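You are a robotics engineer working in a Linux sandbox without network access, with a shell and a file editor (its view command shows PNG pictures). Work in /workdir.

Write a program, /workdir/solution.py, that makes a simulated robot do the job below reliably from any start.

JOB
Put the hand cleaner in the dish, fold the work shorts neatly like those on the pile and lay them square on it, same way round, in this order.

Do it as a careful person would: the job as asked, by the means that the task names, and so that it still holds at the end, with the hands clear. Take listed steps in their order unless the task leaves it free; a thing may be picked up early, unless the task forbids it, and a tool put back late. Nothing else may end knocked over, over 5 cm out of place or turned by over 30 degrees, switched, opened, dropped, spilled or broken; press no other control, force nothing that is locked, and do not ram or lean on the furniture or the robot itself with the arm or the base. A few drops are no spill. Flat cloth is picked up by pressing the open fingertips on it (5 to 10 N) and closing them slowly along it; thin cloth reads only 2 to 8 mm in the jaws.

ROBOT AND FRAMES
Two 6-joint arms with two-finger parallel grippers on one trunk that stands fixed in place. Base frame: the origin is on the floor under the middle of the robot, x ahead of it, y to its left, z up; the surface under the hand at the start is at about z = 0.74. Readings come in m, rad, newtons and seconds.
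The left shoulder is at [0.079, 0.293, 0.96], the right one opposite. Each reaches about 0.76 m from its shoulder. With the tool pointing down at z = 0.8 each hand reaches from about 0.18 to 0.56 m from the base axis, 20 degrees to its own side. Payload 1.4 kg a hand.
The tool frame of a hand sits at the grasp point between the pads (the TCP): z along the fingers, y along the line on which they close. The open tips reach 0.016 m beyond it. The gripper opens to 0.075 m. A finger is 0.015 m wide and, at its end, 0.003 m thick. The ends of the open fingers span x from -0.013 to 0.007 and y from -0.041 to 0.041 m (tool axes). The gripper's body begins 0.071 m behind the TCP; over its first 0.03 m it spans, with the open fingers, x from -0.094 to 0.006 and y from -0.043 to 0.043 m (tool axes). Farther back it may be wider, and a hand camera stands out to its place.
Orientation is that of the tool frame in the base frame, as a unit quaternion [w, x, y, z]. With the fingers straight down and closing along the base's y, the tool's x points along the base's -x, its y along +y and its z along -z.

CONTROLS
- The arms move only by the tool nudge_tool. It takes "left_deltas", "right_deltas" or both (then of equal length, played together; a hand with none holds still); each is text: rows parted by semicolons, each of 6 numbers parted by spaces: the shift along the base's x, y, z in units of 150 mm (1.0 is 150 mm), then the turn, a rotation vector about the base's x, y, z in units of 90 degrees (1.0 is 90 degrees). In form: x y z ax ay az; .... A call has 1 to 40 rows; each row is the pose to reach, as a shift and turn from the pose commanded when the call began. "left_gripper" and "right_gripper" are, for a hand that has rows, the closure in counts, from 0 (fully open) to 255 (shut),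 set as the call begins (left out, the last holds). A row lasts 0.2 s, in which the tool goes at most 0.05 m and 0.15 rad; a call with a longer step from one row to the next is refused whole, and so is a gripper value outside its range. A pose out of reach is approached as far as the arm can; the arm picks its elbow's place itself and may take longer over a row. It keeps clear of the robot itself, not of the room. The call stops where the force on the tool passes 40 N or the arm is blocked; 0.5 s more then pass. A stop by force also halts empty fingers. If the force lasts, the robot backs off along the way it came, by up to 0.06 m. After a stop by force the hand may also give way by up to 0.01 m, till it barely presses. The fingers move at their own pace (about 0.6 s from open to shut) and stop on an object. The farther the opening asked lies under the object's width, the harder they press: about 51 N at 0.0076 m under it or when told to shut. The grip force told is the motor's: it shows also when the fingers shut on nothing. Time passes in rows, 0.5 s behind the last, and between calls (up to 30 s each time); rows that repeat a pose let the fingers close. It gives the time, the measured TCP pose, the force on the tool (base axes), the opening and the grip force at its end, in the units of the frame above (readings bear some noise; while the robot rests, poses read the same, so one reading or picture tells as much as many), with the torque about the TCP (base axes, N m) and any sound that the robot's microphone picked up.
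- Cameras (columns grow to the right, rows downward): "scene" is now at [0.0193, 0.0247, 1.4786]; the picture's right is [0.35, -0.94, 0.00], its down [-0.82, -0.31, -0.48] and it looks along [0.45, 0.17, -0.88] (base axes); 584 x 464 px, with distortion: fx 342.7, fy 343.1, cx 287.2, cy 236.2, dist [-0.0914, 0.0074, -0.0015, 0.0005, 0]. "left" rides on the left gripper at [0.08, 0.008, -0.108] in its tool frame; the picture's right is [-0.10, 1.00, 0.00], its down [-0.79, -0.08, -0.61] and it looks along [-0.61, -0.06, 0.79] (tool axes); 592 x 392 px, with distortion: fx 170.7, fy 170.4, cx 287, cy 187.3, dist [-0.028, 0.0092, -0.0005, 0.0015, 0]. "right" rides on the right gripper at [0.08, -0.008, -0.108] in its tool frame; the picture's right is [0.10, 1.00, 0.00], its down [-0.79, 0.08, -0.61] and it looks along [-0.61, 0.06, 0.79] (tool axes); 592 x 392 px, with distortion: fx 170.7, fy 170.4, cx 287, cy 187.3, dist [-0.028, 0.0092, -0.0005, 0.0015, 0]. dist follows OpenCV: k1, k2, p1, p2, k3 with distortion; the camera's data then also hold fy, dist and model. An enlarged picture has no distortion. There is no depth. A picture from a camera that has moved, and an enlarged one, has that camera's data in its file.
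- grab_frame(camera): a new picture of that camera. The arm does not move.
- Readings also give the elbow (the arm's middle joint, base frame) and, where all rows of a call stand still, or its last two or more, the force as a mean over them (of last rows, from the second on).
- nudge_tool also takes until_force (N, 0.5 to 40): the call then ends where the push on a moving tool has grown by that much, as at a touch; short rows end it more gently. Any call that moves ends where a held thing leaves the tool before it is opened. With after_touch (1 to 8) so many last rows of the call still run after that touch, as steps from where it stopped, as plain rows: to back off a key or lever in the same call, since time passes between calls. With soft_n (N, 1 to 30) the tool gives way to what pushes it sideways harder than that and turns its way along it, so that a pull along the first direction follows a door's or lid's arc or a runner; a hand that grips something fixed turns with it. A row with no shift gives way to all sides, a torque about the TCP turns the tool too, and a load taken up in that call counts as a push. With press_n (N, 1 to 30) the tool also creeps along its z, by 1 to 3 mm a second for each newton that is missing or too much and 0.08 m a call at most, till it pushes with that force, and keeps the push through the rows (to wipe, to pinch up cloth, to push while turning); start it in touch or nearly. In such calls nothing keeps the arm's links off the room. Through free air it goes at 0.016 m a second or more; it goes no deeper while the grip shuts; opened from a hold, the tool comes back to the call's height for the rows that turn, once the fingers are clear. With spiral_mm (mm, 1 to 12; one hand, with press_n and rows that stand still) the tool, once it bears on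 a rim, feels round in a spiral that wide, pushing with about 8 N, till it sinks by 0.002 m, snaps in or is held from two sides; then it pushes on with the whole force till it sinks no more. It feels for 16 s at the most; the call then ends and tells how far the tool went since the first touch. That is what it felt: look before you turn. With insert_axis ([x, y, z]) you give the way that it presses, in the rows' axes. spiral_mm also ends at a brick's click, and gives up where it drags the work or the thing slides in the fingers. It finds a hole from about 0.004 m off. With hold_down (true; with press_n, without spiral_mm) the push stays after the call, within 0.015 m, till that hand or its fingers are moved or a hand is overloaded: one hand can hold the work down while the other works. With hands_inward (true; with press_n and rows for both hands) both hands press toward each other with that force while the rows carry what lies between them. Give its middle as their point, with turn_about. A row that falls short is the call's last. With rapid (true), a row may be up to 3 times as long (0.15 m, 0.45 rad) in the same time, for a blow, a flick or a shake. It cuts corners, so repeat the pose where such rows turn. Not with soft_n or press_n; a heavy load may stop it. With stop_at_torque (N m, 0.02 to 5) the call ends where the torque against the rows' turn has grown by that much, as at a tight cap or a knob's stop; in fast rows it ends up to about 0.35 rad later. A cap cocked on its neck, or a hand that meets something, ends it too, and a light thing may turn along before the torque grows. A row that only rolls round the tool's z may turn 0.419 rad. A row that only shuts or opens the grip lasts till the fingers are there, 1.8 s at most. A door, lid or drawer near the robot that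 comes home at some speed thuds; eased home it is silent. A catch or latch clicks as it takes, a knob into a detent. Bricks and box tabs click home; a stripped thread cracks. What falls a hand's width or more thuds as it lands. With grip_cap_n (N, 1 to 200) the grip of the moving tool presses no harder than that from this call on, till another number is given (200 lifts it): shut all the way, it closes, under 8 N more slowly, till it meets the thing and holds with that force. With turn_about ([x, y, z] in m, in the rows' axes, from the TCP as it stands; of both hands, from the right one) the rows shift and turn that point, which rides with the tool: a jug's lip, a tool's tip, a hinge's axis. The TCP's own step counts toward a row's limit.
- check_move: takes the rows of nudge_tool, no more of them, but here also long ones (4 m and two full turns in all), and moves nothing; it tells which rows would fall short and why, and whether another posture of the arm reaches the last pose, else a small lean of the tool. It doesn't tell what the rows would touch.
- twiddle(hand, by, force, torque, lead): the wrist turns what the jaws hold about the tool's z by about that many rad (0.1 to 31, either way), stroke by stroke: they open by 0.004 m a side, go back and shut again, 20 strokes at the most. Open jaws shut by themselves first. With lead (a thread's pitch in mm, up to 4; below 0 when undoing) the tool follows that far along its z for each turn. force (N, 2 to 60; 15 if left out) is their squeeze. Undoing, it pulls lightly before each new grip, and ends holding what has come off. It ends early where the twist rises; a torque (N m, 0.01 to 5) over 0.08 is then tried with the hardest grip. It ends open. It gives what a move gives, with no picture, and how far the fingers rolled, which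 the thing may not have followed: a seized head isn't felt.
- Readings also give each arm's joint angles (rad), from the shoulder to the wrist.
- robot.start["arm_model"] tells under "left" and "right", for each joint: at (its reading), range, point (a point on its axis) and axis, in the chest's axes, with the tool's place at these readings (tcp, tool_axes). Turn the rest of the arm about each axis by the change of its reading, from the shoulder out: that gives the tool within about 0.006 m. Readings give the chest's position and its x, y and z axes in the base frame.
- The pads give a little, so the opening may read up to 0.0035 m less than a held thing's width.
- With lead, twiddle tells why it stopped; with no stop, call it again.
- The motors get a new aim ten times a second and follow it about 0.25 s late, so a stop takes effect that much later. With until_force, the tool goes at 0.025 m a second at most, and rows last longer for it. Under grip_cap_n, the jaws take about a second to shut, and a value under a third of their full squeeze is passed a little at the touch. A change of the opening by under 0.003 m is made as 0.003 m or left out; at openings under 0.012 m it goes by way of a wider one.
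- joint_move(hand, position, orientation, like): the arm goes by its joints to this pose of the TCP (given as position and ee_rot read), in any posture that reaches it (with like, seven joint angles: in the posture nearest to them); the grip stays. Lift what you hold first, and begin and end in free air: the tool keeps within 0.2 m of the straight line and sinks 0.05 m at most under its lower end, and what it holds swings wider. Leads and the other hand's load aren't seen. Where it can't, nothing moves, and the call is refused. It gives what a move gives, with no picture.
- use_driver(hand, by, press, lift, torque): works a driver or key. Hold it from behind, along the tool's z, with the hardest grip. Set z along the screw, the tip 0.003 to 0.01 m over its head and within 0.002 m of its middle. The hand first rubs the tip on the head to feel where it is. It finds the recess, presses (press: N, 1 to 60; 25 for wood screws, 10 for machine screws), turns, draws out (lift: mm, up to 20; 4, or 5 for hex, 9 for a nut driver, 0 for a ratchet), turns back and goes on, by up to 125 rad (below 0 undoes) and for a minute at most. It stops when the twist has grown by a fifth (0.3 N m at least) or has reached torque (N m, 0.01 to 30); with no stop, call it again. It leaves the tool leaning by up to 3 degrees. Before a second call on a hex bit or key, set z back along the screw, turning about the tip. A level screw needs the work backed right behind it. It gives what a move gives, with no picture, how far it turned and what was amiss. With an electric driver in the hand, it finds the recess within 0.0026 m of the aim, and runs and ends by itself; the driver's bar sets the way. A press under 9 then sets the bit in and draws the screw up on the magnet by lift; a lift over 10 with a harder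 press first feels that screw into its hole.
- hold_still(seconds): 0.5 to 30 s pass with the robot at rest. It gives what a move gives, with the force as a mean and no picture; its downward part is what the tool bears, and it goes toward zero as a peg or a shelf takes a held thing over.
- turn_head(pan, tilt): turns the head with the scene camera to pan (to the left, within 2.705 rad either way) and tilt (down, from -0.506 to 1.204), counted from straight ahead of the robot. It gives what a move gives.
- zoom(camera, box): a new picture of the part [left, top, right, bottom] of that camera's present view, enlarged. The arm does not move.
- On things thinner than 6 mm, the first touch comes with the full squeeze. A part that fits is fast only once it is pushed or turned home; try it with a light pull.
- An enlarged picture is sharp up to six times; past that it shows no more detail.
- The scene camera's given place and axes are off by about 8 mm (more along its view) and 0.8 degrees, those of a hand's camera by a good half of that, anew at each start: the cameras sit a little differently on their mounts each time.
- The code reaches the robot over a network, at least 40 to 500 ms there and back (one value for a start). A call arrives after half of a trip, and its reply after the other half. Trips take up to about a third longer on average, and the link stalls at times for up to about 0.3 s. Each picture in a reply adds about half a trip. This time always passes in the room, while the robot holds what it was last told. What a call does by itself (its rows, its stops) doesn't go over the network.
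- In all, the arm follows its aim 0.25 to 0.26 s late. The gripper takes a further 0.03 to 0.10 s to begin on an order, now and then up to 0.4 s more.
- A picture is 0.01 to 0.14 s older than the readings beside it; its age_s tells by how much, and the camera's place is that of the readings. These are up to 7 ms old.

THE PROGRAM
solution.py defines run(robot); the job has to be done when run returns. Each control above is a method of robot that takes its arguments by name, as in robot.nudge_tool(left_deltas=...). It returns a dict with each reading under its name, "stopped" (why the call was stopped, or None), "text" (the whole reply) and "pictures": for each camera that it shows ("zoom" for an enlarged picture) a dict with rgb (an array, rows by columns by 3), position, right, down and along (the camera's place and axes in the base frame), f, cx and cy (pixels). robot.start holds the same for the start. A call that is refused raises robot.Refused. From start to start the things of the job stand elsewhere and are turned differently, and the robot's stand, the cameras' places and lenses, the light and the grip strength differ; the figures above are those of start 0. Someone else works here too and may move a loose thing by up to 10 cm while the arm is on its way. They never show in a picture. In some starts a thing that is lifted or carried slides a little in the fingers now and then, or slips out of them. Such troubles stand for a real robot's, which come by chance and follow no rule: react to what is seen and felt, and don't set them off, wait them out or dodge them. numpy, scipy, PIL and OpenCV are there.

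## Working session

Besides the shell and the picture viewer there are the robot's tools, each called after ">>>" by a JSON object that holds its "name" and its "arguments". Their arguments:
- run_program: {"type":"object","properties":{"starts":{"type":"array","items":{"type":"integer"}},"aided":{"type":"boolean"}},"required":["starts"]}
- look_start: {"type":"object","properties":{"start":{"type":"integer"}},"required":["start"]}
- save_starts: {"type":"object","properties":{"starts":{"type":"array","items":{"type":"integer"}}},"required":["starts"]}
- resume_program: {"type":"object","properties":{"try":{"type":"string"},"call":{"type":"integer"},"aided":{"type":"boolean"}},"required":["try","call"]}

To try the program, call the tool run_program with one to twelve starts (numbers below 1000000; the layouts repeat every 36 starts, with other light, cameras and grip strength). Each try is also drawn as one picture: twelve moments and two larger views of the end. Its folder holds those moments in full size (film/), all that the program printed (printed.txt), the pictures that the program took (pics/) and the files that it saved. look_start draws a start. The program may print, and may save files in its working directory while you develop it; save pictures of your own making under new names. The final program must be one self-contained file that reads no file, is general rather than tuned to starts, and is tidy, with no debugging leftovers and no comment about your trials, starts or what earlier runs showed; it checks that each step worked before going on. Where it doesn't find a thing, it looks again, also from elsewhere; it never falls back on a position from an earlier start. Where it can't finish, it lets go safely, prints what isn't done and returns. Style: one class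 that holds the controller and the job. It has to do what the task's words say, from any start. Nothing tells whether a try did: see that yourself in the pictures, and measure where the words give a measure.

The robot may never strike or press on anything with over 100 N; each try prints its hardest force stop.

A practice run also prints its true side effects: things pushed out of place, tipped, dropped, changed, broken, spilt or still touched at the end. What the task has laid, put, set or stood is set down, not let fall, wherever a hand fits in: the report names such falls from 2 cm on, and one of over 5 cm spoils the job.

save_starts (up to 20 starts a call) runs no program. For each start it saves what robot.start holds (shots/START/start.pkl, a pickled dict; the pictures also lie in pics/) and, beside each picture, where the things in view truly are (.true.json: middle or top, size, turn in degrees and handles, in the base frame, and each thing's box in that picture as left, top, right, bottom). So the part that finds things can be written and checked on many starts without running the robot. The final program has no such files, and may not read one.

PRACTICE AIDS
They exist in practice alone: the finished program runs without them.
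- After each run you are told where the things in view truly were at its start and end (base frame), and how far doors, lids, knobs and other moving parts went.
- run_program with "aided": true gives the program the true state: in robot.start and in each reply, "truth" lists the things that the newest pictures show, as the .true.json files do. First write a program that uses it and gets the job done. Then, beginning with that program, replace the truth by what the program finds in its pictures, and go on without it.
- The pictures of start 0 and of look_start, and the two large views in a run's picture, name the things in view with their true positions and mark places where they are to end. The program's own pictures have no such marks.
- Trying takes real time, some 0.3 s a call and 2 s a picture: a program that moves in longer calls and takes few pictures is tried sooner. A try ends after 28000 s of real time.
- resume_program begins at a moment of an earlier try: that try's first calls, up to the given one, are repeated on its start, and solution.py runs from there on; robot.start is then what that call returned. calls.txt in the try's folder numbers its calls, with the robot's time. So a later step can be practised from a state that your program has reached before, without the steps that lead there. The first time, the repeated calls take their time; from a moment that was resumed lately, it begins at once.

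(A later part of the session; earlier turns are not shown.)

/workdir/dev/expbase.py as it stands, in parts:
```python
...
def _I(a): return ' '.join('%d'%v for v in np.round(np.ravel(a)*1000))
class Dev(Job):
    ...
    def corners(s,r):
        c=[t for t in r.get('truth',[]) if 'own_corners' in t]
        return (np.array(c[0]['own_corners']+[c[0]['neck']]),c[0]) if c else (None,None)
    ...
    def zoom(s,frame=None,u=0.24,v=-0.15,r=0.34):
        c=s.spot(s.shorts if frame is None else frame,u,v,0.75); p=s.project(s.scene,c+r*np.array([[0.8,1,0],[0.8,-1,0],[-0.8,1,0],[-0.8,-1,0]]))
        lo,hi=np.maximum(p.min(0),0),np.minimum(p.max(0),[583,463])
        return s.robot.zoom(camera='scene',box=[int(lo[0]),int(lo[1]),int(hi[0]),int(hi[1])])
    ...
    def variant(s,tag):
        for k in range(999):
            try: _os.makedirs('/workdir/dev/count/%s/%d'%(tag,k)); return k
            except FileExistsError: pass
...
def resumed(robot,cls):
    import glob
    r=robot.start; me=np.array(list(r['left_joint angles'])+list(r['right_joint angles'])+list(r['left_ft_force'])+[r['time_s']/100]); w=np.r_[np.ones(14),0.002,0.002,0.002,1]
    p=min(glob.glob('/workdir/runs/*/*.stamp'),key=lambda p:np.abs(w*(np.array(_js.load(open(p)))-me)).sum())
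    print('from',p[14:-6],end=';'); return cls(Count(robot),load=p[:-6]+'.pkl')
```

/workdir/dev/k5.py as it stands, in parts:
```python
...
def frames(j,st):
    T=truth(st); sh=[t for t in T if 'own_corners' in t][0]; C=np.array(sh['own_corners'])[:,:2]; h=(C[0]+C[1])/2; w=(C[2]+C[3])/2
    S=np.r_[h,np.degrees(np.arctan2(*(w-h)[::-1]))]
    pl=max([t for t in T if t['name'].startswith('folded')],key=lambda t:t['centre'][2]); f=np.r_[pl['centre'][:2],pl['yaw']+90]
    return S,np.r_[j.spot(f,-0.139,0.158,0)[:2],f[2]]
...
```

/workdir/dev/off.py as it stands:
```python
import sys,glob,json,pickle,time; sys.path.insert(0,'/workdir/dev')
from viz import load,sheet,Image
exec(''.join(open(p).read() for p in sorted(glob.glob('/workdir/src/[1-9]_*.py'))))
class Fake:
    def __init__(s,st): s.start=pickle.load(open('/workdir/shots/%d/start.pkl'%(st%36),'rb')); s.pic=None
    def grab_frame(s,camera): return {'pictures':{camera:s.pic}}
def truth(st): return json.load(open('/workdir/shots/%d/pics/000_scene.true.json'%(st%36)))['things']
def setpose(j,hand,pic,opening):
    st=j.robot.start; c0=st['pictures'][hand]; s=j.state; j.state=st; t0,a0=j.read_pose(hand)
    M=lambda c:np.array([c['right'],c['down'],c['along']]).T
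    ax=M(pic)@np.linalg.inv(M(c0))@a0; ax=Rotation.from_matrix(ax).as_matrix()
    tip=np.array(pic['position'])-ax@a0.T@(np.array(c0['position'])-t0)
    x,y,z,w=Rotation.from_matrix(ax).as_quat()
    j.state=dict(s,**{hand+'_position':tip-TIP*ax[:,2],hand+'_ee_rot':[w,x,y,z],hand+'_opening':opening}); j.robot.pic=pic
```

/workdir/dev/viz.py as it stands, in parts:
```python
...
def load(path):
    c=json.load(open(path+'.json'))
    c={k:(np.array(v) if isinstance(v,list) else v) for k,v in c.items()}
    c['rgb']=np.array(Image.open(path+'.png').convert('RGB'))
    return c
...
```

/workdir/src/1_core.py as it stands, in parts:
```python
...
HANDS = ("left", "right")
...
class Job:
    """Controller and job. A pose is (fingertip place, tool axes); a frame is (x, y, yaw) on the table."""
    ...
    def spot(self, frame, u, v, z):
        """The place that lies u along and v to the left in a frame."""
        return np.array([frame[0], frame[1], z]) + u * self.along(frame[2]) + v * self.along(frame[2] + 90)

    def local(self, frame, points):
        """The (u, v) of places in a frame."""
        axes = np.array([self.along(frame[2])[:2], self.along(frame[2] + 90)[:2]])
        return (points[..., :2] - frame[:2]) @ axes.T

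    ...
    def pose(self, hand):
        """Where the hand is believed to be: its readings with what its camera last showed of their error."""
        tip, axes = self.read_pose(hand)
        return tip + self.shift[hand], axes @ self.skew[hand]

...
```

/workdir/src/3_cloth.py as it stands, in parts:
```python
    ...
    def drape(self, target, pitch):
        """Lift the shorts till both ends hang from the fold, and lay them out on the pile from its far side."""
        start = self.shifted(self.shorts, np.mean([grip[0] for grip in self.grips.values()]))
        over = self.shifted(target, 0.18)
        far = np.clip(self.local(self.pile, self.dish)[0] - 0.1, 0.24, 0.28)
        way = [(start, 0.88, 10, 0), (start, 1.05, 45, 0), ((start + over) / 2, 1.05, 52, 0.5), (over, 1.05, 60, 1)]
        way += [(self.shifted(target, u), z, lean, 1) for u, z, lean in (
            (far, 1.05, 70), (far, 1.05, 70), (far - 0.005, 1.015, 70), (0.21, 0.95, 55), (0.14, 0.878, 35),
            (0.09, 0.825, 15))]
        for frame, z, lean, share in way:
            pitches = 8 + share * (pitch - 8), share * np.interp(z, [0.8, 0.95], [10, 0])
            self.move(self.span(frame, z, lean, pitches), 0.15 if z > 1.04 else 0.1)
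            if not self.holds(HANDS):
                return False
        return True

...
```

>>> {"name": "run_program", "arguments": {"starts": [17,3,21,24,20,26], "aided": true}}

```text
start 17: the program ran to its end; ended at 162 s after 116 calls; force stops 0; side effects: none; picture: runs/091_start17/film.png
truly, at the start (base frame, m): hand cleaner middle [0.374, -0.354, 0.798], turned -91.0 degrees; dish top [0.623, -0.23, 0.744], turned -93.0 degrees; blue work shorts middle [0.468, 0.14, 0.743], its own corners (two of the hem, then the upper outer ends) [[0.214, 0.444, 0.746], [0.247, -0.189, 0.746], [0.72, -0.046, 0.747], [0.699, 0.347, 0.751]], the middle of its top edge [0.71, 0.152, 0.742], 100% lying open; folded blue shorts middle [0.378, -0.398, 0.764], turned -90.0 degrees; folded blue shorts middle [0.358, -0.4, 0.748], turned -92.0 degrees
truly, at the end (base frame, m): hand cleaner middle [0.621, -0.232, 0.77], turned -48.0 degrees; dish top [0.623, -0.23, 0.744], turned -93.0 degrees; blue work shorts middle [0.363, -0.369, 0.781], its own corners (two of the hem, then the upper outer ends) [[0.447, -0.542, 0.771], [0.473, -0.525, 0.772], [0.518, -0.415, 0.777], [0.505, -0.417, 0.793]], the middle of its top edge [0.494, -0.226, 0.788], 31% lying open; folded blue shorts middle [0.377, -0.398, 0.764], turned -90.0 degrees
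layout 17 jar True; [jar 30] pinch 3.5; rim 204 rim 187
 HALF hem 5 -2 waist -2 6 top 0.767; crease 5; [half 63] pinch 8.5 7.6; drawn 22 -34 -38; [held 74] [draped 84] band 295 -3 at 59 -36 57 -258; band 279 5 at 40 -32 38 -254; band 268 2 at 28 -29 27 -251; [square 105] RESULT hems 208 -302 / 234 -285 waists 266 -177 / 279 -175 neck 255 14 top 0.798 m 220 dif 110
Done.

start 3: the program ran to its end; ended at 179 s after 107 calls; force stops 0; side effects: none; picture: runs/091_start3/film.png
truly, at the start (base frame, m): hand cleaner middle [0.367, -0.229, 0.798], turned -87.0 degrees; dish top [0.697, -0.221, 0.744], turned -113.0 degrees; blue work shorts middle [0.468, 0.24, 0.743], its own corners (two of the hem, then the upper outer ends) [[0.214, 0.544, 0.746], [0.247, -0.089, 0.746], [0.72, 0.054, 0.747], [0.699, 0.447, 0.751]], the middle of its top edge [0.71, 0.252, 0.742], 100% lying open; folded blue shorts middle [0.373, -0.272, 0.764], turned -86.0 degrees; folded blue shorts middle [0.355, -0.273, 0.748], turned -88.0 degrees
truly, at the end (base frame, m): hand cleaner middle [0.696, -0.223, 0.77], turned -69.0 degrees; dish top [0.697, -0.221, 0.744], turned -113.0 degrees; blue work shorts middle [0.365, -0.246, 0.781], its own corners (two of the hem, then the upper outer ends) [[0.459, -0.409, 0.767], [0.475, -0.402, 0.766], [0.521, -0.282, 0.774], [0.502, -0.301, 0.787]], the middle of its top edge [0.493, -0.107, 0.797], 32% lying open; folded blue shorts middle [0.373, -0.272, 0.764], turned -86.0 degrees
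layout 3 jar True; [jar 30] pinch 3.7; rim 208 rim 192
 HALF hem 1 -1 waist -4 -3 top 0.766; crease 5; [half 60] pinch 6.7 10.6; drawn 12 -30 -41; [held 71] [draped 81] band 301 -8 at 60 -34 59 -261; band 281 -1 at 35 -28 35 -255; band 275 3 at 28 -27 26 -253; [square 95] RESULT hems 215 -301 / 232 -295 waists 266 -196 / 286 -178 neck 270 -2 top 0.8 m 215 dif 116
Done.

start 21: the program ran to its end; ended at 176 s after 108 calls; force stops 0; side effects: none; picture: runs/091_start21/film.png
truly, at the start (base frame, m): hand cleaner middle [0.312, -0.282, 0.798], turned -88.0 degrees; dish top [0.544, -0.154, 0.744], turned -107.0 degrees; blue work shorts middle [0.418, 0.19, 0.743], its own corners (two of the hem, then the upper outer ends) [[0.164, 0.494, 0.746], [0.197, -0.139, 0.746], [0.67, 0.004, 0.747], [0.649, 0.397, 0.751]], the middle of its top edge [0.66, 0.202, 0.742], 100% lying open; folded blue shorts middle [0.318, -0.326, 0.764], turned -87.0 degrees; folded blue shorts middle [0.299, -0.328, 0.748], turned -90.0 degrees; dish middle [0.544, -0.154, 0.75], turned -107.0 degrees
truly, at the end (base frame, m): hand cleaner middle [0.547, -0.152, 0.77], turned -34.0 degrees; dish top [0.544, -0.154, 0.744], turned -107.0 degrees; blue work shorts middle [0.309, -0.29, 0.781], its own corners (two of the hem, then the upper outer ends) [[0.408, -0.437, 0.771], [0.415, -0.451, 0.785], [0.452, -0.348, 0.775], [0.438, -0.346, 0.795]], the middle of its top edge [0.439, -0.157, 0.789], 29% lying open; folded blue shorts middle [0.318, -0.326, 0.764], turned -87.0 degrees; folded blue shorts middle [0.299, -0.328, 0.748], turned -90.0 degrees
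layout 21 jar True; [jar 26] pinch 3.4; rim 209 rim 187
 HALF hem -7 23 waist -11 0 top 0.767; crease 0; [half 58] pinch 8.1 6.4; drawn 23 -33 -37; [held 70] [draped 80] band 291 9 at 59 -33 59 -257; band 271 7 at 40 -32 33 -251; [square 96] RESULT hems 223 -274 / 229 -288 waists 258 -184 / 272 -187 neck 269 4 top 0.8 m 221 dif 101
Done.

start 24: the program ran to its end; ended at 186 s after 113 calls; force stops 0; side effects: none; picture: runs/091_start24/film.png
truly, at the start (base frame, m): hand cleaner middle [0.425, -0.244, 0.798], turned -89.0 degrees; dish top [0.691, -0.246, 0.744], turned -118.0 degrees; blue work shorts middle [0.518, 0.24, 0.743], its own corners (two of the hem, then the upper outer ends) [[0.264, 0.544, 0.746], [0.297, -0.089, 0.746], [0.77, 0.054, 0.747], [0.749, 0.446, 0.751]], the middle of its top edge [0.76, 0.252, 0.742], 100% lying open; folded blue shorts middle [0.43, -0.287, 0.764], turned -87.0 degrees; folded blue shorts middle [0.411, -0.289, 0.748], turned -90.0 degrees
truly, at the end (base frame, m): hand cleaner middle [0.69, -0.25, 0.77], turned -90.0 degrees; dish top [0.691, -0.246, 0.744], turned -118.0 degrees; blue work shorts middle [0.423, -0.269, 0.781], its own corners (two of the hem, then the upper outer ends) [[0.484, -0.416, 0.773], [0.515, -0.433, 0.748], [0.577, -0.313, 0.774], [0.56, -0.313, 0.795]], the middle of its top edge [0.549, -0.125, 0.789], 31% lying open
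layout 24 jar True; [jar 26] pinch 3.8; rim 205 rim 192
 HALF hem 1 6 waist -3 6 top 0.767; crease 1; [half 58] pinch 3.6 6.0; pinch 7.0; drawn 25 -32 -48; [held 79] [draped 89] band 278 -8 at 57 -35 55 -251; band 278 -8 at 57 -35 55 -251; band 274 -9 at 49 -35 49 -251; [square 101] RESULT hems 186 -290 / 216 -308 waists 267 -191 / 284 -192 neck 266 -2 top 0.804 m 208 dif 117
Done.

start 20: the program ran to its end; ended at 176 s after 106 calls; force stops 0; side effects: none; picture: runs/091_start20/film.png
truly, at the start (base frame, m): hand cleaner middle [0.306, -0.284, 0.798], turned -89.0 degrees; dish top [0.612, -0.126, 0.744], turned -100.0 degrees; blue work shorts middle [0.418, 0.24, 0.743], its own corners (two of the hem, then the upper outer ends) [[0.164, 0.544, 0.746], [0.197, -0.089, 0.746], [0.67, 0.054, 0.747], [0.649, 0.447, 0.751]], the middle of its top edge [0.66, 0.252, 0.742], 100% lying open; folded blue shorts middle [0.311, -0.328, 0.764], turned -88.0 degrees; folded blue shorts middle [0.291, -0.331, 0.748], turned -91.0 degrees; dish middle [0.612, -0.126, 0.75], turned -100.0 degrees
truly, at the end (base frame, m): hand cleaner middle [0.612, -0.129, 0.77], turned -20.0 degrees; dish top [0.612, -0.126, 0.744], turned -100.0 degrees; blue work shorts middle [0.29, -0.301, 0.782], its own corners (two of the hem, then the upper outer ends) [[0.321, -0.489, 0.765], [0.332, -0.496, 0.78], [0.45, -0.36, 0.777], [0.436, -0.352, 0.795]], the middle of its top edge [0.446, -0.165, 0.784], 31% lying open
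layout 20 jar True; [jar 26] pinch 4.2; rim 211 rim 190
 HALF hem -2 7 waist -4 5 top 0.767; crease 0; [half 56] pinch 7.6 6.1; drawn 27 -37 -49; [held 67] [draped 77] band 297 -16 at 61 -40 60 -228; !94 lB; [square 94] RESULT hems 143 -319 / 154 -327 waists 263 -186 / 277 -195 neck 280 0 top 0.819 m 181 dif 132
Done.

start 26: the program ran to its end; ended at 159 s after 118 calls; force stops 0; side effects: none; picture: runs/091_start26/film.png
truly, at the start (base frame, m): hand cleaner middle [0.372, -0.281, 0.798], turned -93.0 degrees; dish top [0.62, -0.234, 0.744], turned -112.0 degrees; blue work shorts middle [0.468, 0.19, 0.743], its own corners (two of the hem, then the upper outer ends) [[0.214, 0.494, 0.746], [0.247, -0.139, 0.746], [0.72, 0.004, 0.747], [0.699, 0.397, 0.751]], the middle of its top edge [0.71, 0.202, 0.742], 100% lying open; folded blue shorts middle [0.374, -0.325, 0.764], turned -91.0 degrees; folded blue shorts middle [0.354, -0.325, 0.748], turned -94.0 degrees; dish middle [0.62, -0.234, 0.75], turned -112.0 degrees
truly, at the end (base frame, m): hand cleaner middle [0.619, -0.237, 0.77], turned -64.0 degrees; dish top [0.62, -0.234, 0.744], turned -112.0 degrees; blue work shorts middle [0.359, -0.298, 0.781], its own corners (two of the hem, then the upper outer ends) [[0.377, -0.484, 0.77], [0.417, -0.49, 0.778], [0.504, -0.369, 0.777], [0.493, -0.352, 0.797]], the middle of its top edge [0.513, -0.172, 0.784], 32% lying open; folded blue shorts middle [0.374, -0.325, 0.764], turned -91.0 degrees
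layout 26 jar True; [jar 29] pinch 3.6; rim 200 rim 189
 HALF hem 9 -4 waist -3 5 top 0.77; crease 4; [half 62] pinch 7.3 5.9; drawn 16 -34 -34; [held 76] [draped 86] band 303 -26 at 57 -36 58 -240; band 277 -4 at 30 -25 38 -231; [square 105] RESULT hems 145 -317 / 185 -322 waists 258 -183 / 270 -200 neck 275 -3 top 0.804 m 200 dif 122
Done.
```

```bash
cd /workdir/dev; cat > p5.py <<'E'
import sys,glob,os,pickle,re; sys.path.insert(0,'/workdir/dev')
from off import *
I=lambda a:' '.join('%d'%v for v in np.round(np.ravel(a)*1000))
for d in sorted(glob.glob('/workdir/runs/09[01]_*')):
    st=int(re.search(r'start(\d+)',d).group(1)); j=Job(Fake(st)); K=pickle.load(open(d+'/held.pkl','rb'))
    c=j.spot(K['shorts'],0.216,-0.258,0)
    sk={h:np.degrees(Rotation.from_matrix(K['skew'][h]).as_rotvec()).round(1) for h in HANDS}
    print(d[14:],'grip in true lower frame',I(j.local(K['lower'],c)-[0.216,-0.258]),'pile seen in true',I(j.local(K['pf'],K['pile'])),'%.1f'%(K['pile'][2]-K['pf'][2]),'shift L',I(K['shift']['left']),'R',I(K['shift']['right']),'skew',sk['left'],sk['right'])
E
python p5.py
```

```text
090_start17 grip in true lower frame 18 1 pile seen in true 20 9 0.6 shift L 23 7 3 R 13 5 2 skew [-0.7  0.  -1.6] [-1.1  2.9 -1.1]
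090_start20 grip in true lower frame -4 -4 pile seen in true -1 -6 -1.5 shift L 3 -6 2 R 0 -4 3 skew [0.  1.9 1.5] [-5.3  2.   3.5]
090_start21 grip in true lower frame 5 2 pile seen in true 10 1 -1.1 shift L 13 -6 3 R 1 -13 -4 skew [-2.3 -1.3 -1. ] [ 1.7 -4.3 -1.9]
090_start24 grip in true lower frame 7 -4 pile seen in true 12 -1 -0.8 shift L 10 -6 6 R 4 -6 1 skew [-2.8 -0.8 -2.2] [-3.9  0.5  1.5]
090_start26 grip in true lower frame 4 -12 pile seen in true 8 -6 -1.2 shift L 13 -5 2 R 4 -11 7 skew [0.7 2.6 1.9] [-3.6  4.7 -1.9]
090_start3 grip in true lower frame 2 7 pile seen in true 9 9 -1.0 shift L 3 9 6 R 0 2 1 skew [-1.4  1.4 -2.5] [-1.5 -1.2 -1. ]
090_start4 grip in true lower frame -6 13 pile seen in true -4 7 0.9 shift L -6 9 8 R -7 3 -3 skew [-1.4 -0.9  1. ] [ 1.1 -1.7 -1.9]
090_start5 grip in true lower frame 8 10 pile seen in true 10 8 -0.1 shift L 9 9 6 R 7 4 -3 skew [-3.2 -2.  -4.4] [-0.8 -2.1 -1.9]
091_start17 grip in true lower frame 19 6 pile seen in true 19 8 1.1 shift L 24 6 3 R 16 5 1 skew [-0.6  0.2 -1.3] [-0.6  3.1 -1.1]
091_start20 grip in true lower frame -5 -5 pile seen in true 0 -5 -1.9 shift L 5 -5 2 R -1 -4 3 skew [0.2 1.8 1.3] [-5.7  2.   3.4]
091_start21 grip in true lower frame 5 1 pile seen in true 10 2 -1.3 shift L 12 -7 4 R 1 -13 -4 skew [-2.3 -1.2 -0.9] [ 1.7 -4.3 -2. ]
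091_start24 grip in true lower frame 9 -1 pile seen in true 12 -1 -0.9 shift L 11 -6 6 R 4 -9 0 skew [-2.8 -0.9 -2.2] [-4.2  1.3  1.3]
091_start26 grip in true lower frame 4 -13 pile seen in true 9 -6 -1.4 shift L 12 -6 2 R 5 -14 5 skew [0.8 2.5 1.9] [-3.4  5.4 -2. ]
091_start3 grip in true lower frame 2 5 pile seen in true 8 8 -0.4 shift L 3 10 5 R 0 3 2 skew [-1.4  1.4 -2.6] [-1.5 -1.3 -0.9]
```

```bash
cd /workdir; python - <<'E'
p='src/3_cloth.py'; s=open(p).read()
def rep(a,b):
    global s
    assert s.count(a)==1,(a,s.count(a)); s=s.replace(a,b)
rep('''        far = np.clip(self.local(self.pile, self.dish)[0] - 0.1, 0.24, 0.28)
''','')
rep('''            (far, 1.05, 70), (far, 1.05, 70), (far - 0.005, 1.015, 70), (0.21, 0.95, 55), (0.14, 0.878, 35),
            (0.09, 0.825, 15))]''','''            (0.3, 1.05, 70), (0.3, 1.05, 70), (0.295, 1.0, 70), (0.265, 0.955, 65), (0.2, 0.915, 50), (0.14, 0.87, 35),
            (0.095, 0.825, 15))]''')
open(p,'w').write(s)
E
cd dev; cat > e25.py <<'E'

VARIANTS=[dict(),dict(fixed=0.006)]
TAG='e25a'
class E(Dev):
    def probe(s,tag):
        P,t=s.corners(s.robot.zoom(camera='scene',box=[100,100,583,440]))
        T=np.array([s.pose(h)[0] for h in HANDS]); e=T[0]-T[1]; d=np.linalg.norm(e); e/=d
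        if P is not None: print('\n %s ap%d pull%d,%d hem'%(tag,d*1000,-e@s.state['left_ft_force'],e@s.state['right_ft_force']),_I(s.local(s.pf,P[1])),_I(P[1,2]),'waist',_I(s.local(s.pf,P[2])),_I(P[2,2]),'neck',_I(s.local(s.pf,P[4])),_I(P[4,2]),end='')
    def span(s,frame,z,lean,pitches):
        s.nspan+=1
        if s.nspan in (7,9,10,12): s.probe('s%d'%s.nspan)
        g=Job.span(s,frame,z,lean,pitches)
        if 'fixed' in s.V:
            apart=s.grips["left"][1]-s.grips["right"][1]-s.V['fixed']
            g['right']=(s.spot(frame,0,s.grips['left'][1]-apart,z),g['right'][1])
        return g
    def take_fold(s):
        s.nspan=0; return True
    def save(s,n): pass
    def stack_shorts(s):
        s.V=VARIANTS[s.variant(TAG+str(s.layout))%len(VARIANTS)]; print(s.V,end='')
        Dev.stack_shorts(s)
def run(robot):
    resumed(robot,E).stack_shorts()
E
./build.sh e25
cat > p6.py <<'E'
import sys,json; sys.path.insert(0,'/workdir/dev')
from off import *
from k5 import frames
for st in range(36):
    j=Job(Fake(st)); S,P=frames(j,st); U=json.load(open('/workdir/shots/%d/pics/000_scene.true.json'%st))['things']
    d=[t for t in U if t['name']=='dish']
    if d: print(st,(j.local(P,np.array(d[0].get('top',d[0].get('centre'))))*1000).round().astype(int),end='; ')
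E
python p6.py
```

```text
built
0 [394 -28]; 1 [498  27]; 2 [489  12]; 3 [ 466 -130]; 4 [408 -40]; 5 [399 -26]; 6 [487   2]; 7 [437 -53]; 8 [404  30]; 9 [446  83]; 10 [405   2]; 11 [414   3]; 12 [ 437 -107]; 13 [401  70]; 14 [377 -97]; 15 [414 -23]; 16 [365 -31]; 17 [384  10]; 18 [391 -63]; 19 [482 -81]; 20 [447  33]; 21 [374   2]; 22 [476  -1]; 23 [479 -58]; 24 [ 402 -131]; 25 [455  13]; 26 [383 -63]; 27 [483 -65]; 28 [ 400 -123]; 29 [496 -60]; 30 [398 -58]; 31 [417  76]; 32 [383  41]; 33 [411   3]; 34 [462 -31]; 35 [461 -23]; 
```

>>> {"name": "resume_program", "arguments": {"try": "091_start20", "call": 67, "aided": true}}

```text
start 20: the program ran to its end; ended at 176 s after 43 calls; force stops 0; side effects: none; picture: runs/092_start20/film.png
truly, at the start (base frame, m): hand cleaner middle [0.306, -0.284, 0.798], turned -89.0 degrees; dish top [0.612, -0.126, 0.744], turned -100.0 degrees; blue work shorts middle [0.418, 0.24, 0.743], its own corners (two of the hem, then the upper outer ends) [[0.164, 0.544, 0.746], [0.197, -0.089, 0.746], [0.67, 0.054, 0.747], [0.649, 0.447, 0.751]], the middle of its top edge [0.66, 0.252, 0.742], 100% lying open; folded blue shorts middle [0.311, -0.328, 0.764], turned -88.0 degrees; folded blue shorts middle [0.291, -0.331, 0.748], turned -91.0 degrees; dish middle [0.612, -0.126, 0.75], turned -100.0 degrees
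truly, at the end (base frame, m): hand cleaner middle [0.612, -0.129, 0.77], turned -20.0 degrees; dish top [0.612, -0.126, 0.744], turned -100.0 degrees; blue work shorts middle [0.318, -0.312, 0.781], its own corners (two of the hem, then the upper outer ends) [[0.362, -0.478, 0.774], [0.394, -0.496, 0.777], [0.464, -0.369, 0.768], [0.46, -0.364, 0.788]], the middle of its top edge [0.46, -0.175, 0.779], 30% lying open
from 091_start20/held;{}
 s7 ap204 pull-2,5 hem 279 -341 885 waist 295 -225 823 neck 355 -61 823
 s9 ap201 pull4,0 hem 256 -338 790 waist 271 -225 741 neck 330 -54 741
 s10 ap194 pull4,4 hem 220 -344 761 waist 286 -231 741 neck 324 -48 741
 s12 ap190 pull-2,6 hem 212 -338 758 waist 289 -228 744 neck 319 -37 747 band 297 -14 at 64 -41 60 -229; !32 lB; !32 stopped in row 3 (left hand): the arm was blocked; the commanded pose is now the measured one; RESULT hems 185 -310 / 216 -329 waists 287 -199 / 290 -204 neck 293 -10 top 0.802 m 205 dif 124
```

>>> {"name": "resume_program", "arguments": {"try": "091_start20", "call": 67, "aided": true}}

```text
start 20: the program ran to its end; ended at 177 s after 46 calls; force stops 0; side effects: none; picture: runs/093_start20/film.png
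truly, at the start (base frame, m): hand cleaner middle [0.306, -0.284, 0.798], turned -89.0 degrees; dish top [0.612, -0.126, 0.744], turned -100.0 degrees; blue work shorts middle [0.418, 0.24, 0.743], its own corners (two of the hem, then the upper outer ends) [[0.164, 0.544, 0.746], [0.197, -0.089, 0.746], [0.67, 0.054, 0.747], [0.649, 0.447, 0.751]], the middle of its top edge [0.66, 0.252, 0.742], 100% lying open; folded blue shorts middle [0.311, -0.328, 0.764], turned -88.0 degrees; folded blue shorts middle [0.291, -0.331, 0.748], turned -91.0 degrees; dish middle [0.612, -0.126, 0.75], turned -100.0 degrees
truly, at the end (base frame, m): hand cleaner middle [0.612, -0.129, 0.77], turned -20.0 degrees; dish top [0.612, -0.126, 0.744], turned -100.0 degrees; blue work shorts middle [0.296, -0.314, 0.781], its own corners (two of the hem, then the upper outer ends) [[0.368, -0.491, 0.766], [0.378, -0.496, 0.776], [0.445, -0.369, 0.775], [0.437, -0.367, 0.791]], the middle of its top edge [0.437, -0.177, 0.788], 31% lying open
from 091_start20/held;{'fixed': 0.006}
 s7 ap203 pull4,4 hem 294 -344 887 waist 294 -228 825 neck 355 -66 824
 s9 ap201 pull6,6 hem 255 -340 792 waist 272 -225 741 neck 329 -54 742
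 s10 ap194 pull12,6 hem 221 -343 752 waist 289 -230 741 neck 321 -45 741
 s12 ap192 pull5,7 hem 217 -339 745 waist 291 -229 742 neck 319 -37 754 !20 stopped in row 2 (left hand): the arm was blocked; the commanded pose is now the measured one; band 295 -18 at 68 -59 60 -229; band 269 -66 at 36 -38 36 -230; RESULT hems 190 -323 / 200 -328 waists 264 -201 / 271 -204 neck 270 -11 top 0.802 m 207 dif 125
```

```bash
cd /workdir; wc -l src/*.py; cat src/1_core.py
```

```text
  252 src/1_core.py
  287 src/2_vision.py
  322 src/3_cloth.py
  102 src/4_jar.py
   31 src/5_run.py
    4 src/9_main.py
  998 total
"""Put the hand cleaner in the dish, then fold the work shorts and lay them on the pile."""
import re

import cv2
import numpy as np
from scipy import ndimage, optimize
from scipy.spatial.transform import Rotation

HANDS = ("left", "right")
UP = np.array([0.0, 0.0, 1.0])
RING = np.array([[np.cos(angle), np.sin(angle), 0] for angle in np.radians(np.arange(0, 360, 15))])
JOINTS = [0, 1, 3, 4, 5, 6]     # the entries of the joint readings that move
TIP = 0.016                     # from the TCP to the fingertips
WIDE = 0.075                    # the widest opening

TABLE = 0.74
CLOTH_TOP = TABLE + 0.004
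PILE_TOP = TABLE + 0.032
DISH_FLOOR, DISH_RIM = TABLE + 0.004, TABLE + 0.02
DISH_HALF = np.array([0.055, 0.05])
JAR_RADIUS, JAR_HEIGHT = 0.0265, 0.052
JAR_GRIP = 0.036                # the height above its foot at which the hand cleaner is held

# The left half of the flat shorts: (from the hem, from the centre line), crotch first.
HALF = np.array([[191, 0], [179, 12], [158, 18], [0, 35], [0, 317], [167, 303], [192, 287], [248, 281],
                 [300, 267], [348, 249], [398, 226], [445, 200], [485, 197], [481, 150], [481, 0]]) / 1000
OUTLINE = np.r_[HALF, HALF[-2:0:-1] * [1, -1]]
LENGTH = 0.481
FOLDED_LENGTH, FOLDED_WIDTH = 0.272, 0.317
HALVED_WAIST = 0.188            # the width of the waistband once the shorts are halved
FLIP_AT = 0.07                  # how far from the hem the left half is taken to be turned over
FOLD_AT = 0.216                 # how far from the hem the shorts are folded across
FOLD_ROLL = 0.012               # the width that the round of the lengthwise fold takes up
ONE_PLY, TWO_PLIES, FOUR_PLIES = 0.001, 0.0029, 0.0047      # the least openings of fingers that hold these

# Top views of the table: the x of each row and the y of each column.
CELL = 0.002
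GRID = np.dstack(np.meshgrid(np.arange(0.08, 0.96, CELL), np.arange(-0.70, 0.82, CELL), indexing="ij"))


class Job:
    """Controller and job. A pose is (fingertip place, tool axes); a frame is (x, y, yaw) on the table."""

    def __init__(self, robot):
        self.robot = robot
        self.state = robot.start
        self.arms = {hand: self.read_arm(robot.start, hand) for hand in HANDS}
        self.shift = {hand: np.zeros(3) for hand in HANDS}      # true fingertip place less the one read
        self.skew = {hand: np.eye(3) for hand in HANDS}         # true tool axes in those read
        self.mount = {hand: None for hand in HANDS}             # error of the hand camera's place, tool axes
        self.head_error = np.zeros(6)                           # turn and shift of the scene camera
        self.scene = None                                       # the last picture of the scene camera
        self.shorts = self.pile = self.dish = None              # two frames and a place
        self.shorts_mask = self.pile_mask = self.hidden = None  # top views
        self.landmarks = []
        self.crease = 0.0                                       # the v of the lengthwise fold in the shorts' frame
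        self.across = {}                                        # the hands' errors where they pinch the second fold
        self.grips = {}                                         # the (u, v) of the shorts that each hand holds
        for hand in HANDS:
            self.fit_mount(hand, self.prepare(robot.start["pictures"][hand]))

    # ---------------------------------------------------------------- geometry

    @staticmethod
    def turn(vector):
        return cv2.Rodrigues(np.array(vector, float))[0]

    @staticmethod
    def between(first, second):
        """The rotation vector that takes the first axes to the second."""
        return Rotation.from_matrix(second @ first.T).as_rotvec()

    @staticmethod
    def attitude(heading, pitch=0.0, lean=0.0):
        """Tool axes from degrees: fingers down, closing across the heading, then pitched along it and leant left."""
        return Rotation.from_euler("ZXY", [heading, lean, -pitch], degrees=True).as_matrix() @ np.diag([-1.0, 1, -1])

    @staticmethod
    def along(heading):
        return np.array([np.cos(np.radians(heading)), np.sin(np.radians(heading)), 0.0])

    def spot(self, frame, u, v, z):
        """The place that lies u along and v to the left in a frame."""
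        return np.array([frame[0], frame[1], z]) + u * self.along(frame[2]) + v * self.along(frame[2] + 90)

    def local(self, frame, points):
        """The (u, v) of places in a frame."""
        axes = np.array([self.along(frame[2])[:2], self.along(frame[2] + 90)[:2]])
        return (points[..., :2] - frame[:2]) @ axes.T

    def shifted(self, frame, u, v=0.0, turn=0.0):
        return np.r_[self.spot(frame, u, v, 0)[:2], frame[2] + turn]

    def bearing(self, hand, place):
        """Direction in degrees and distance of a place from an arm's base."""
        x, y = place[:2] - self.arms[hand]["point"][0, :2]
        return np.degrees(np.arctan2(y, x)), np.hypot(x, y)

    # -------------------------------------------------------------- kinematics

    @staticmethod
    def read_arm(start, hand):
        model, chest = start["arm_model"][hand], np.array(start["chest position"])
        arm = {key: np.array(model[key])[JOINTS] for key in ("at", "range", "point", "axis")}
        arm["point"] += chest
        arm["axis"] /= np.linalg.norm(arm["axis"], axis=1)[:, None]
        arm["range"] += [0.09, -0.09]
        arm["range"][2] = 0.7, 2.75     # the elbow stays short of stretched and of folded
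        arm["axes"] = Rotation.from_matrix(np.array(model["tool_axes"]).T).as_matrix()
        arm["tip"] = np.array(model["tcp"]) + chest + TIP * arm["axes"][:, 2]
        return arm

    def forward(self, hand, joints):
        """Fingertip place, tool axes and Jacobian at these joint angles."""
        arm = self.arms[hand]
        turn, shift, points, axes = np.eye(3), np.zeros(3), [], []
        for point, axis, change in zip(arm["point"], arm["axis"], joints - arm["at"]):
            points.append(turn @ point + shift)
            axes.append(turn @ axis)
            step = self.turn(axis * change)
            shift = shift + turn @ (point - step @ point)
            turn = turn @ step
        tip = turn @ arm["tip"] + shift
        return tip, turn @ arm["axes"], np.c_[np.cross(axes, tip - points), axes].T

    def nearest(self, hand, pose, joints):
        """The pose in reach that keeps the fingertips' place and gives up least of the attitude, and its joints."""
        low, high = self.arms[hand]["range"].T
        weight = np.array([50.0, 50, 50, 1, 1, 1])

        def errors(joints):
            tip, axes, _ = self.forward(hand, joints)
            return weight * np.r_[tip - pose[0], self.between(pose[1], axes)]

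        joints = optimize.least_squares(errors, np.clip(joints, low + 0.01, high - 0.01),
                                        lambda joints: weight[:, None] * self.forward(hand, joints)[2],
                                        (low, high), ftol=1e-5, xtol=1e-4, max_nfev=100).x
        return self.forward(hand, joints)[:2], joints

    # ------------------------------------------------------------------ motion

    def read_pose(self, hand):
        w, x, y, z = self.state[hand + "_ee_rot"]
        axes = Rotation.from_quat([x, y, z, w]).as_matrix()
        return np.array(self.state[hand + "_position"]) + TIP * axes[:, 2], axes

    def pose(self, hand):
        """Where the hand is believed to be: its readings with what its camera last showed of their error."""
        tip, axes = self.read_pose(hand)
        return tip + self.shift[hand], axes @ self.skew[hand]

    def opening(self, hand):
        return self.state[hand + "_opening"]

    def subdivide(self, paths, step, angle):
        """Paths of equal length, from their second pose on, in steps no longer than these."""
        rows = {hand: [] for hand in paths}
        for legs in zip(*(zip(path, path[1:]) for path in paths.values())):
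            turns = [self.between(a[1], b[1]) for a, b in legs]
            lengths = [np.linalg.norm(b[0] - a[0]) / step for a, b in legs]
            count = int(max(lengths + [np.linalg.norm(turn) / angle for turn in turns])) + 1
            for hand, (a, b), turn in zip(paths, legs, turns):
                rows[hand] += [(a[0] + t * (b[0] - a[0]), self.turn(t * turn) @ a[1])
                               for t in np.arange(1, count + 1) / count]
        return rows

    def feasible(self, hand, path):
        joints = np.array(self.state[hand + "_joint angles"])[JOINTS]
        poses = []
        for pose in path:
            pose, joints = self.nearest(hand, pose, joints)
            poses.append(pose)
        return poses

    def as_read(self, hand, pose):
        return pose[0] - self.shift[hand], pose[1] @ self.skew[hand].T

    def deltas(self, rows):
        """The rows of a call. They count from the pose that is read, so the arm's present sag is carried along."""
        texts = {}
        for hand, poses in rows.items():
            start, start_axes = self.read_pose(hand)
            deltas = [np.r_[(tip - start - TIP * (axes - start_axes)[:, 2]) / 0.15,
                            self.between(start_axes, axes) / (np.pi / 2)] for tip, axes in poses]
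            texts[hand + "_deltas"] = "; ".join(" ".join("%.5f" % v for v in row) for row in deltas)
        return texts

    def send(self, rows, opening=None, **options):
        if opening is not None:
            options.update({hand + "_gripper": int(255 * (1 - opening / WIDE)) for hand in rows})
        self.state = self.robot.nudge_tool(**self.deltas(rows), **options)

    def meets_body(self, goals):
        """Whether the robot's body is in the way of these poses, with a little room to spare."""
        rows = {hand: self.feasible(hand, [self.as_read(hand, (tip - [0.004, 0, 0], axes))])
                for hand, (tip, axes) in goals.items()}
        return "body" in self.robot.check_move(**self.deltas(rows))["text"]

    def move(self, goals, speed=0.22, opening=None):
        """Take the hands together through their poses (one, or a list), at m/s. True if they came through."""
        paths = {}
        for hand, goal in goals.items():
            poses = goal if isinstance(goal, list) else [goal]
            paths[hand] = [self.read_pose(hand)] + [self.as_read(hand, pose) for pose in poses]
        step = 0.2 * speed
        paths = {hand: self.feasible(hand, path) for hand, path in self.subdivide(paths, step, 0.14).items()}
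        for _ in range(6):
            rows = self.subdivide({hand: [self.read_pose(hand)] + path for hand, path in paths.items()}, 0.047, 0.147)
            self.send({hand: poses[:40] for hand, poses in rows.items()}, opening)
            if self.state["stopped"]:
                return False
            short = re.search(r"out of reach.*?row (\d+)", self.state["text"])
            paths = {hand: poses[int(short.group(1)) if short else 40:] for hand, poses in rows.items()}
            if not all(paths.values()):
                return not short
        return False

    def miss(self, hand, goal):
        """How far the hand is from the nearest pose in reach; a turn counts as the way of a point 0.12 m off."""
        goal = self.feasible(hand, [self.as_read(hand, goal)])[0]
        tip, axes = self.read_pose(hand)
        return max(np.linalg.norm(goal[0] - tip), 0.12 * np.linalg.norm(self.between(axes, goal[1])))

    def settle(self, goals, within=0.003):
        """Work off what friction and sag leave between the hands and their poses."""
        for _ in range(4):
            goals = {hand: goal for hand, goal in goals.items() if self.miss(hand, goal) > within}
            if not goals or not self.move(goals, 0.1):
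                break

    def stay(self, hands, rows, opening=None, **options):
        self.send({hand: [self.read_pose(hand)] * rows for hand in hands}, opening, **options)

    def rise(self, hands, height, speed=0.15, opening=None):
        return self.move({hand: (self.pose(hand)[0] + height * UP, self.pose(hand)[1]) for hand in hands},
                         speed, opening)

    def park(self, hands=HANDS):
        """Lift the hands out of the scene camera's way; one that the robot's body holds up first goes ahead."""
        for _ in range(3):
            goals = {}
            for hand in hands:
                side = 1 if hand == "left" else -1
                tip, axes = self.pose(hand)
                if tip[2] < 1.12 or side * tip[1] < 0.3:
                    first = np.array([np.clip(tip[0], 0.33, 0.55), tip[1], max(tip[2], 0.88)])
                    goals[hand] = [(first, axes), (np.array([0.38, 0.31 * side, 1.02]), self.attitude(0, 30)),
                                   (np.array([0.40, 0.35 * side, 1.2]), self.attitude(8 * side, 70))]
            if not goals or self.move(goals):
                return
            self.move({hand: (self.pose(hand)[0] + [0.05, 0, 0], self.pose(hand)[1]) for hand in goals}, 0.1)
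```

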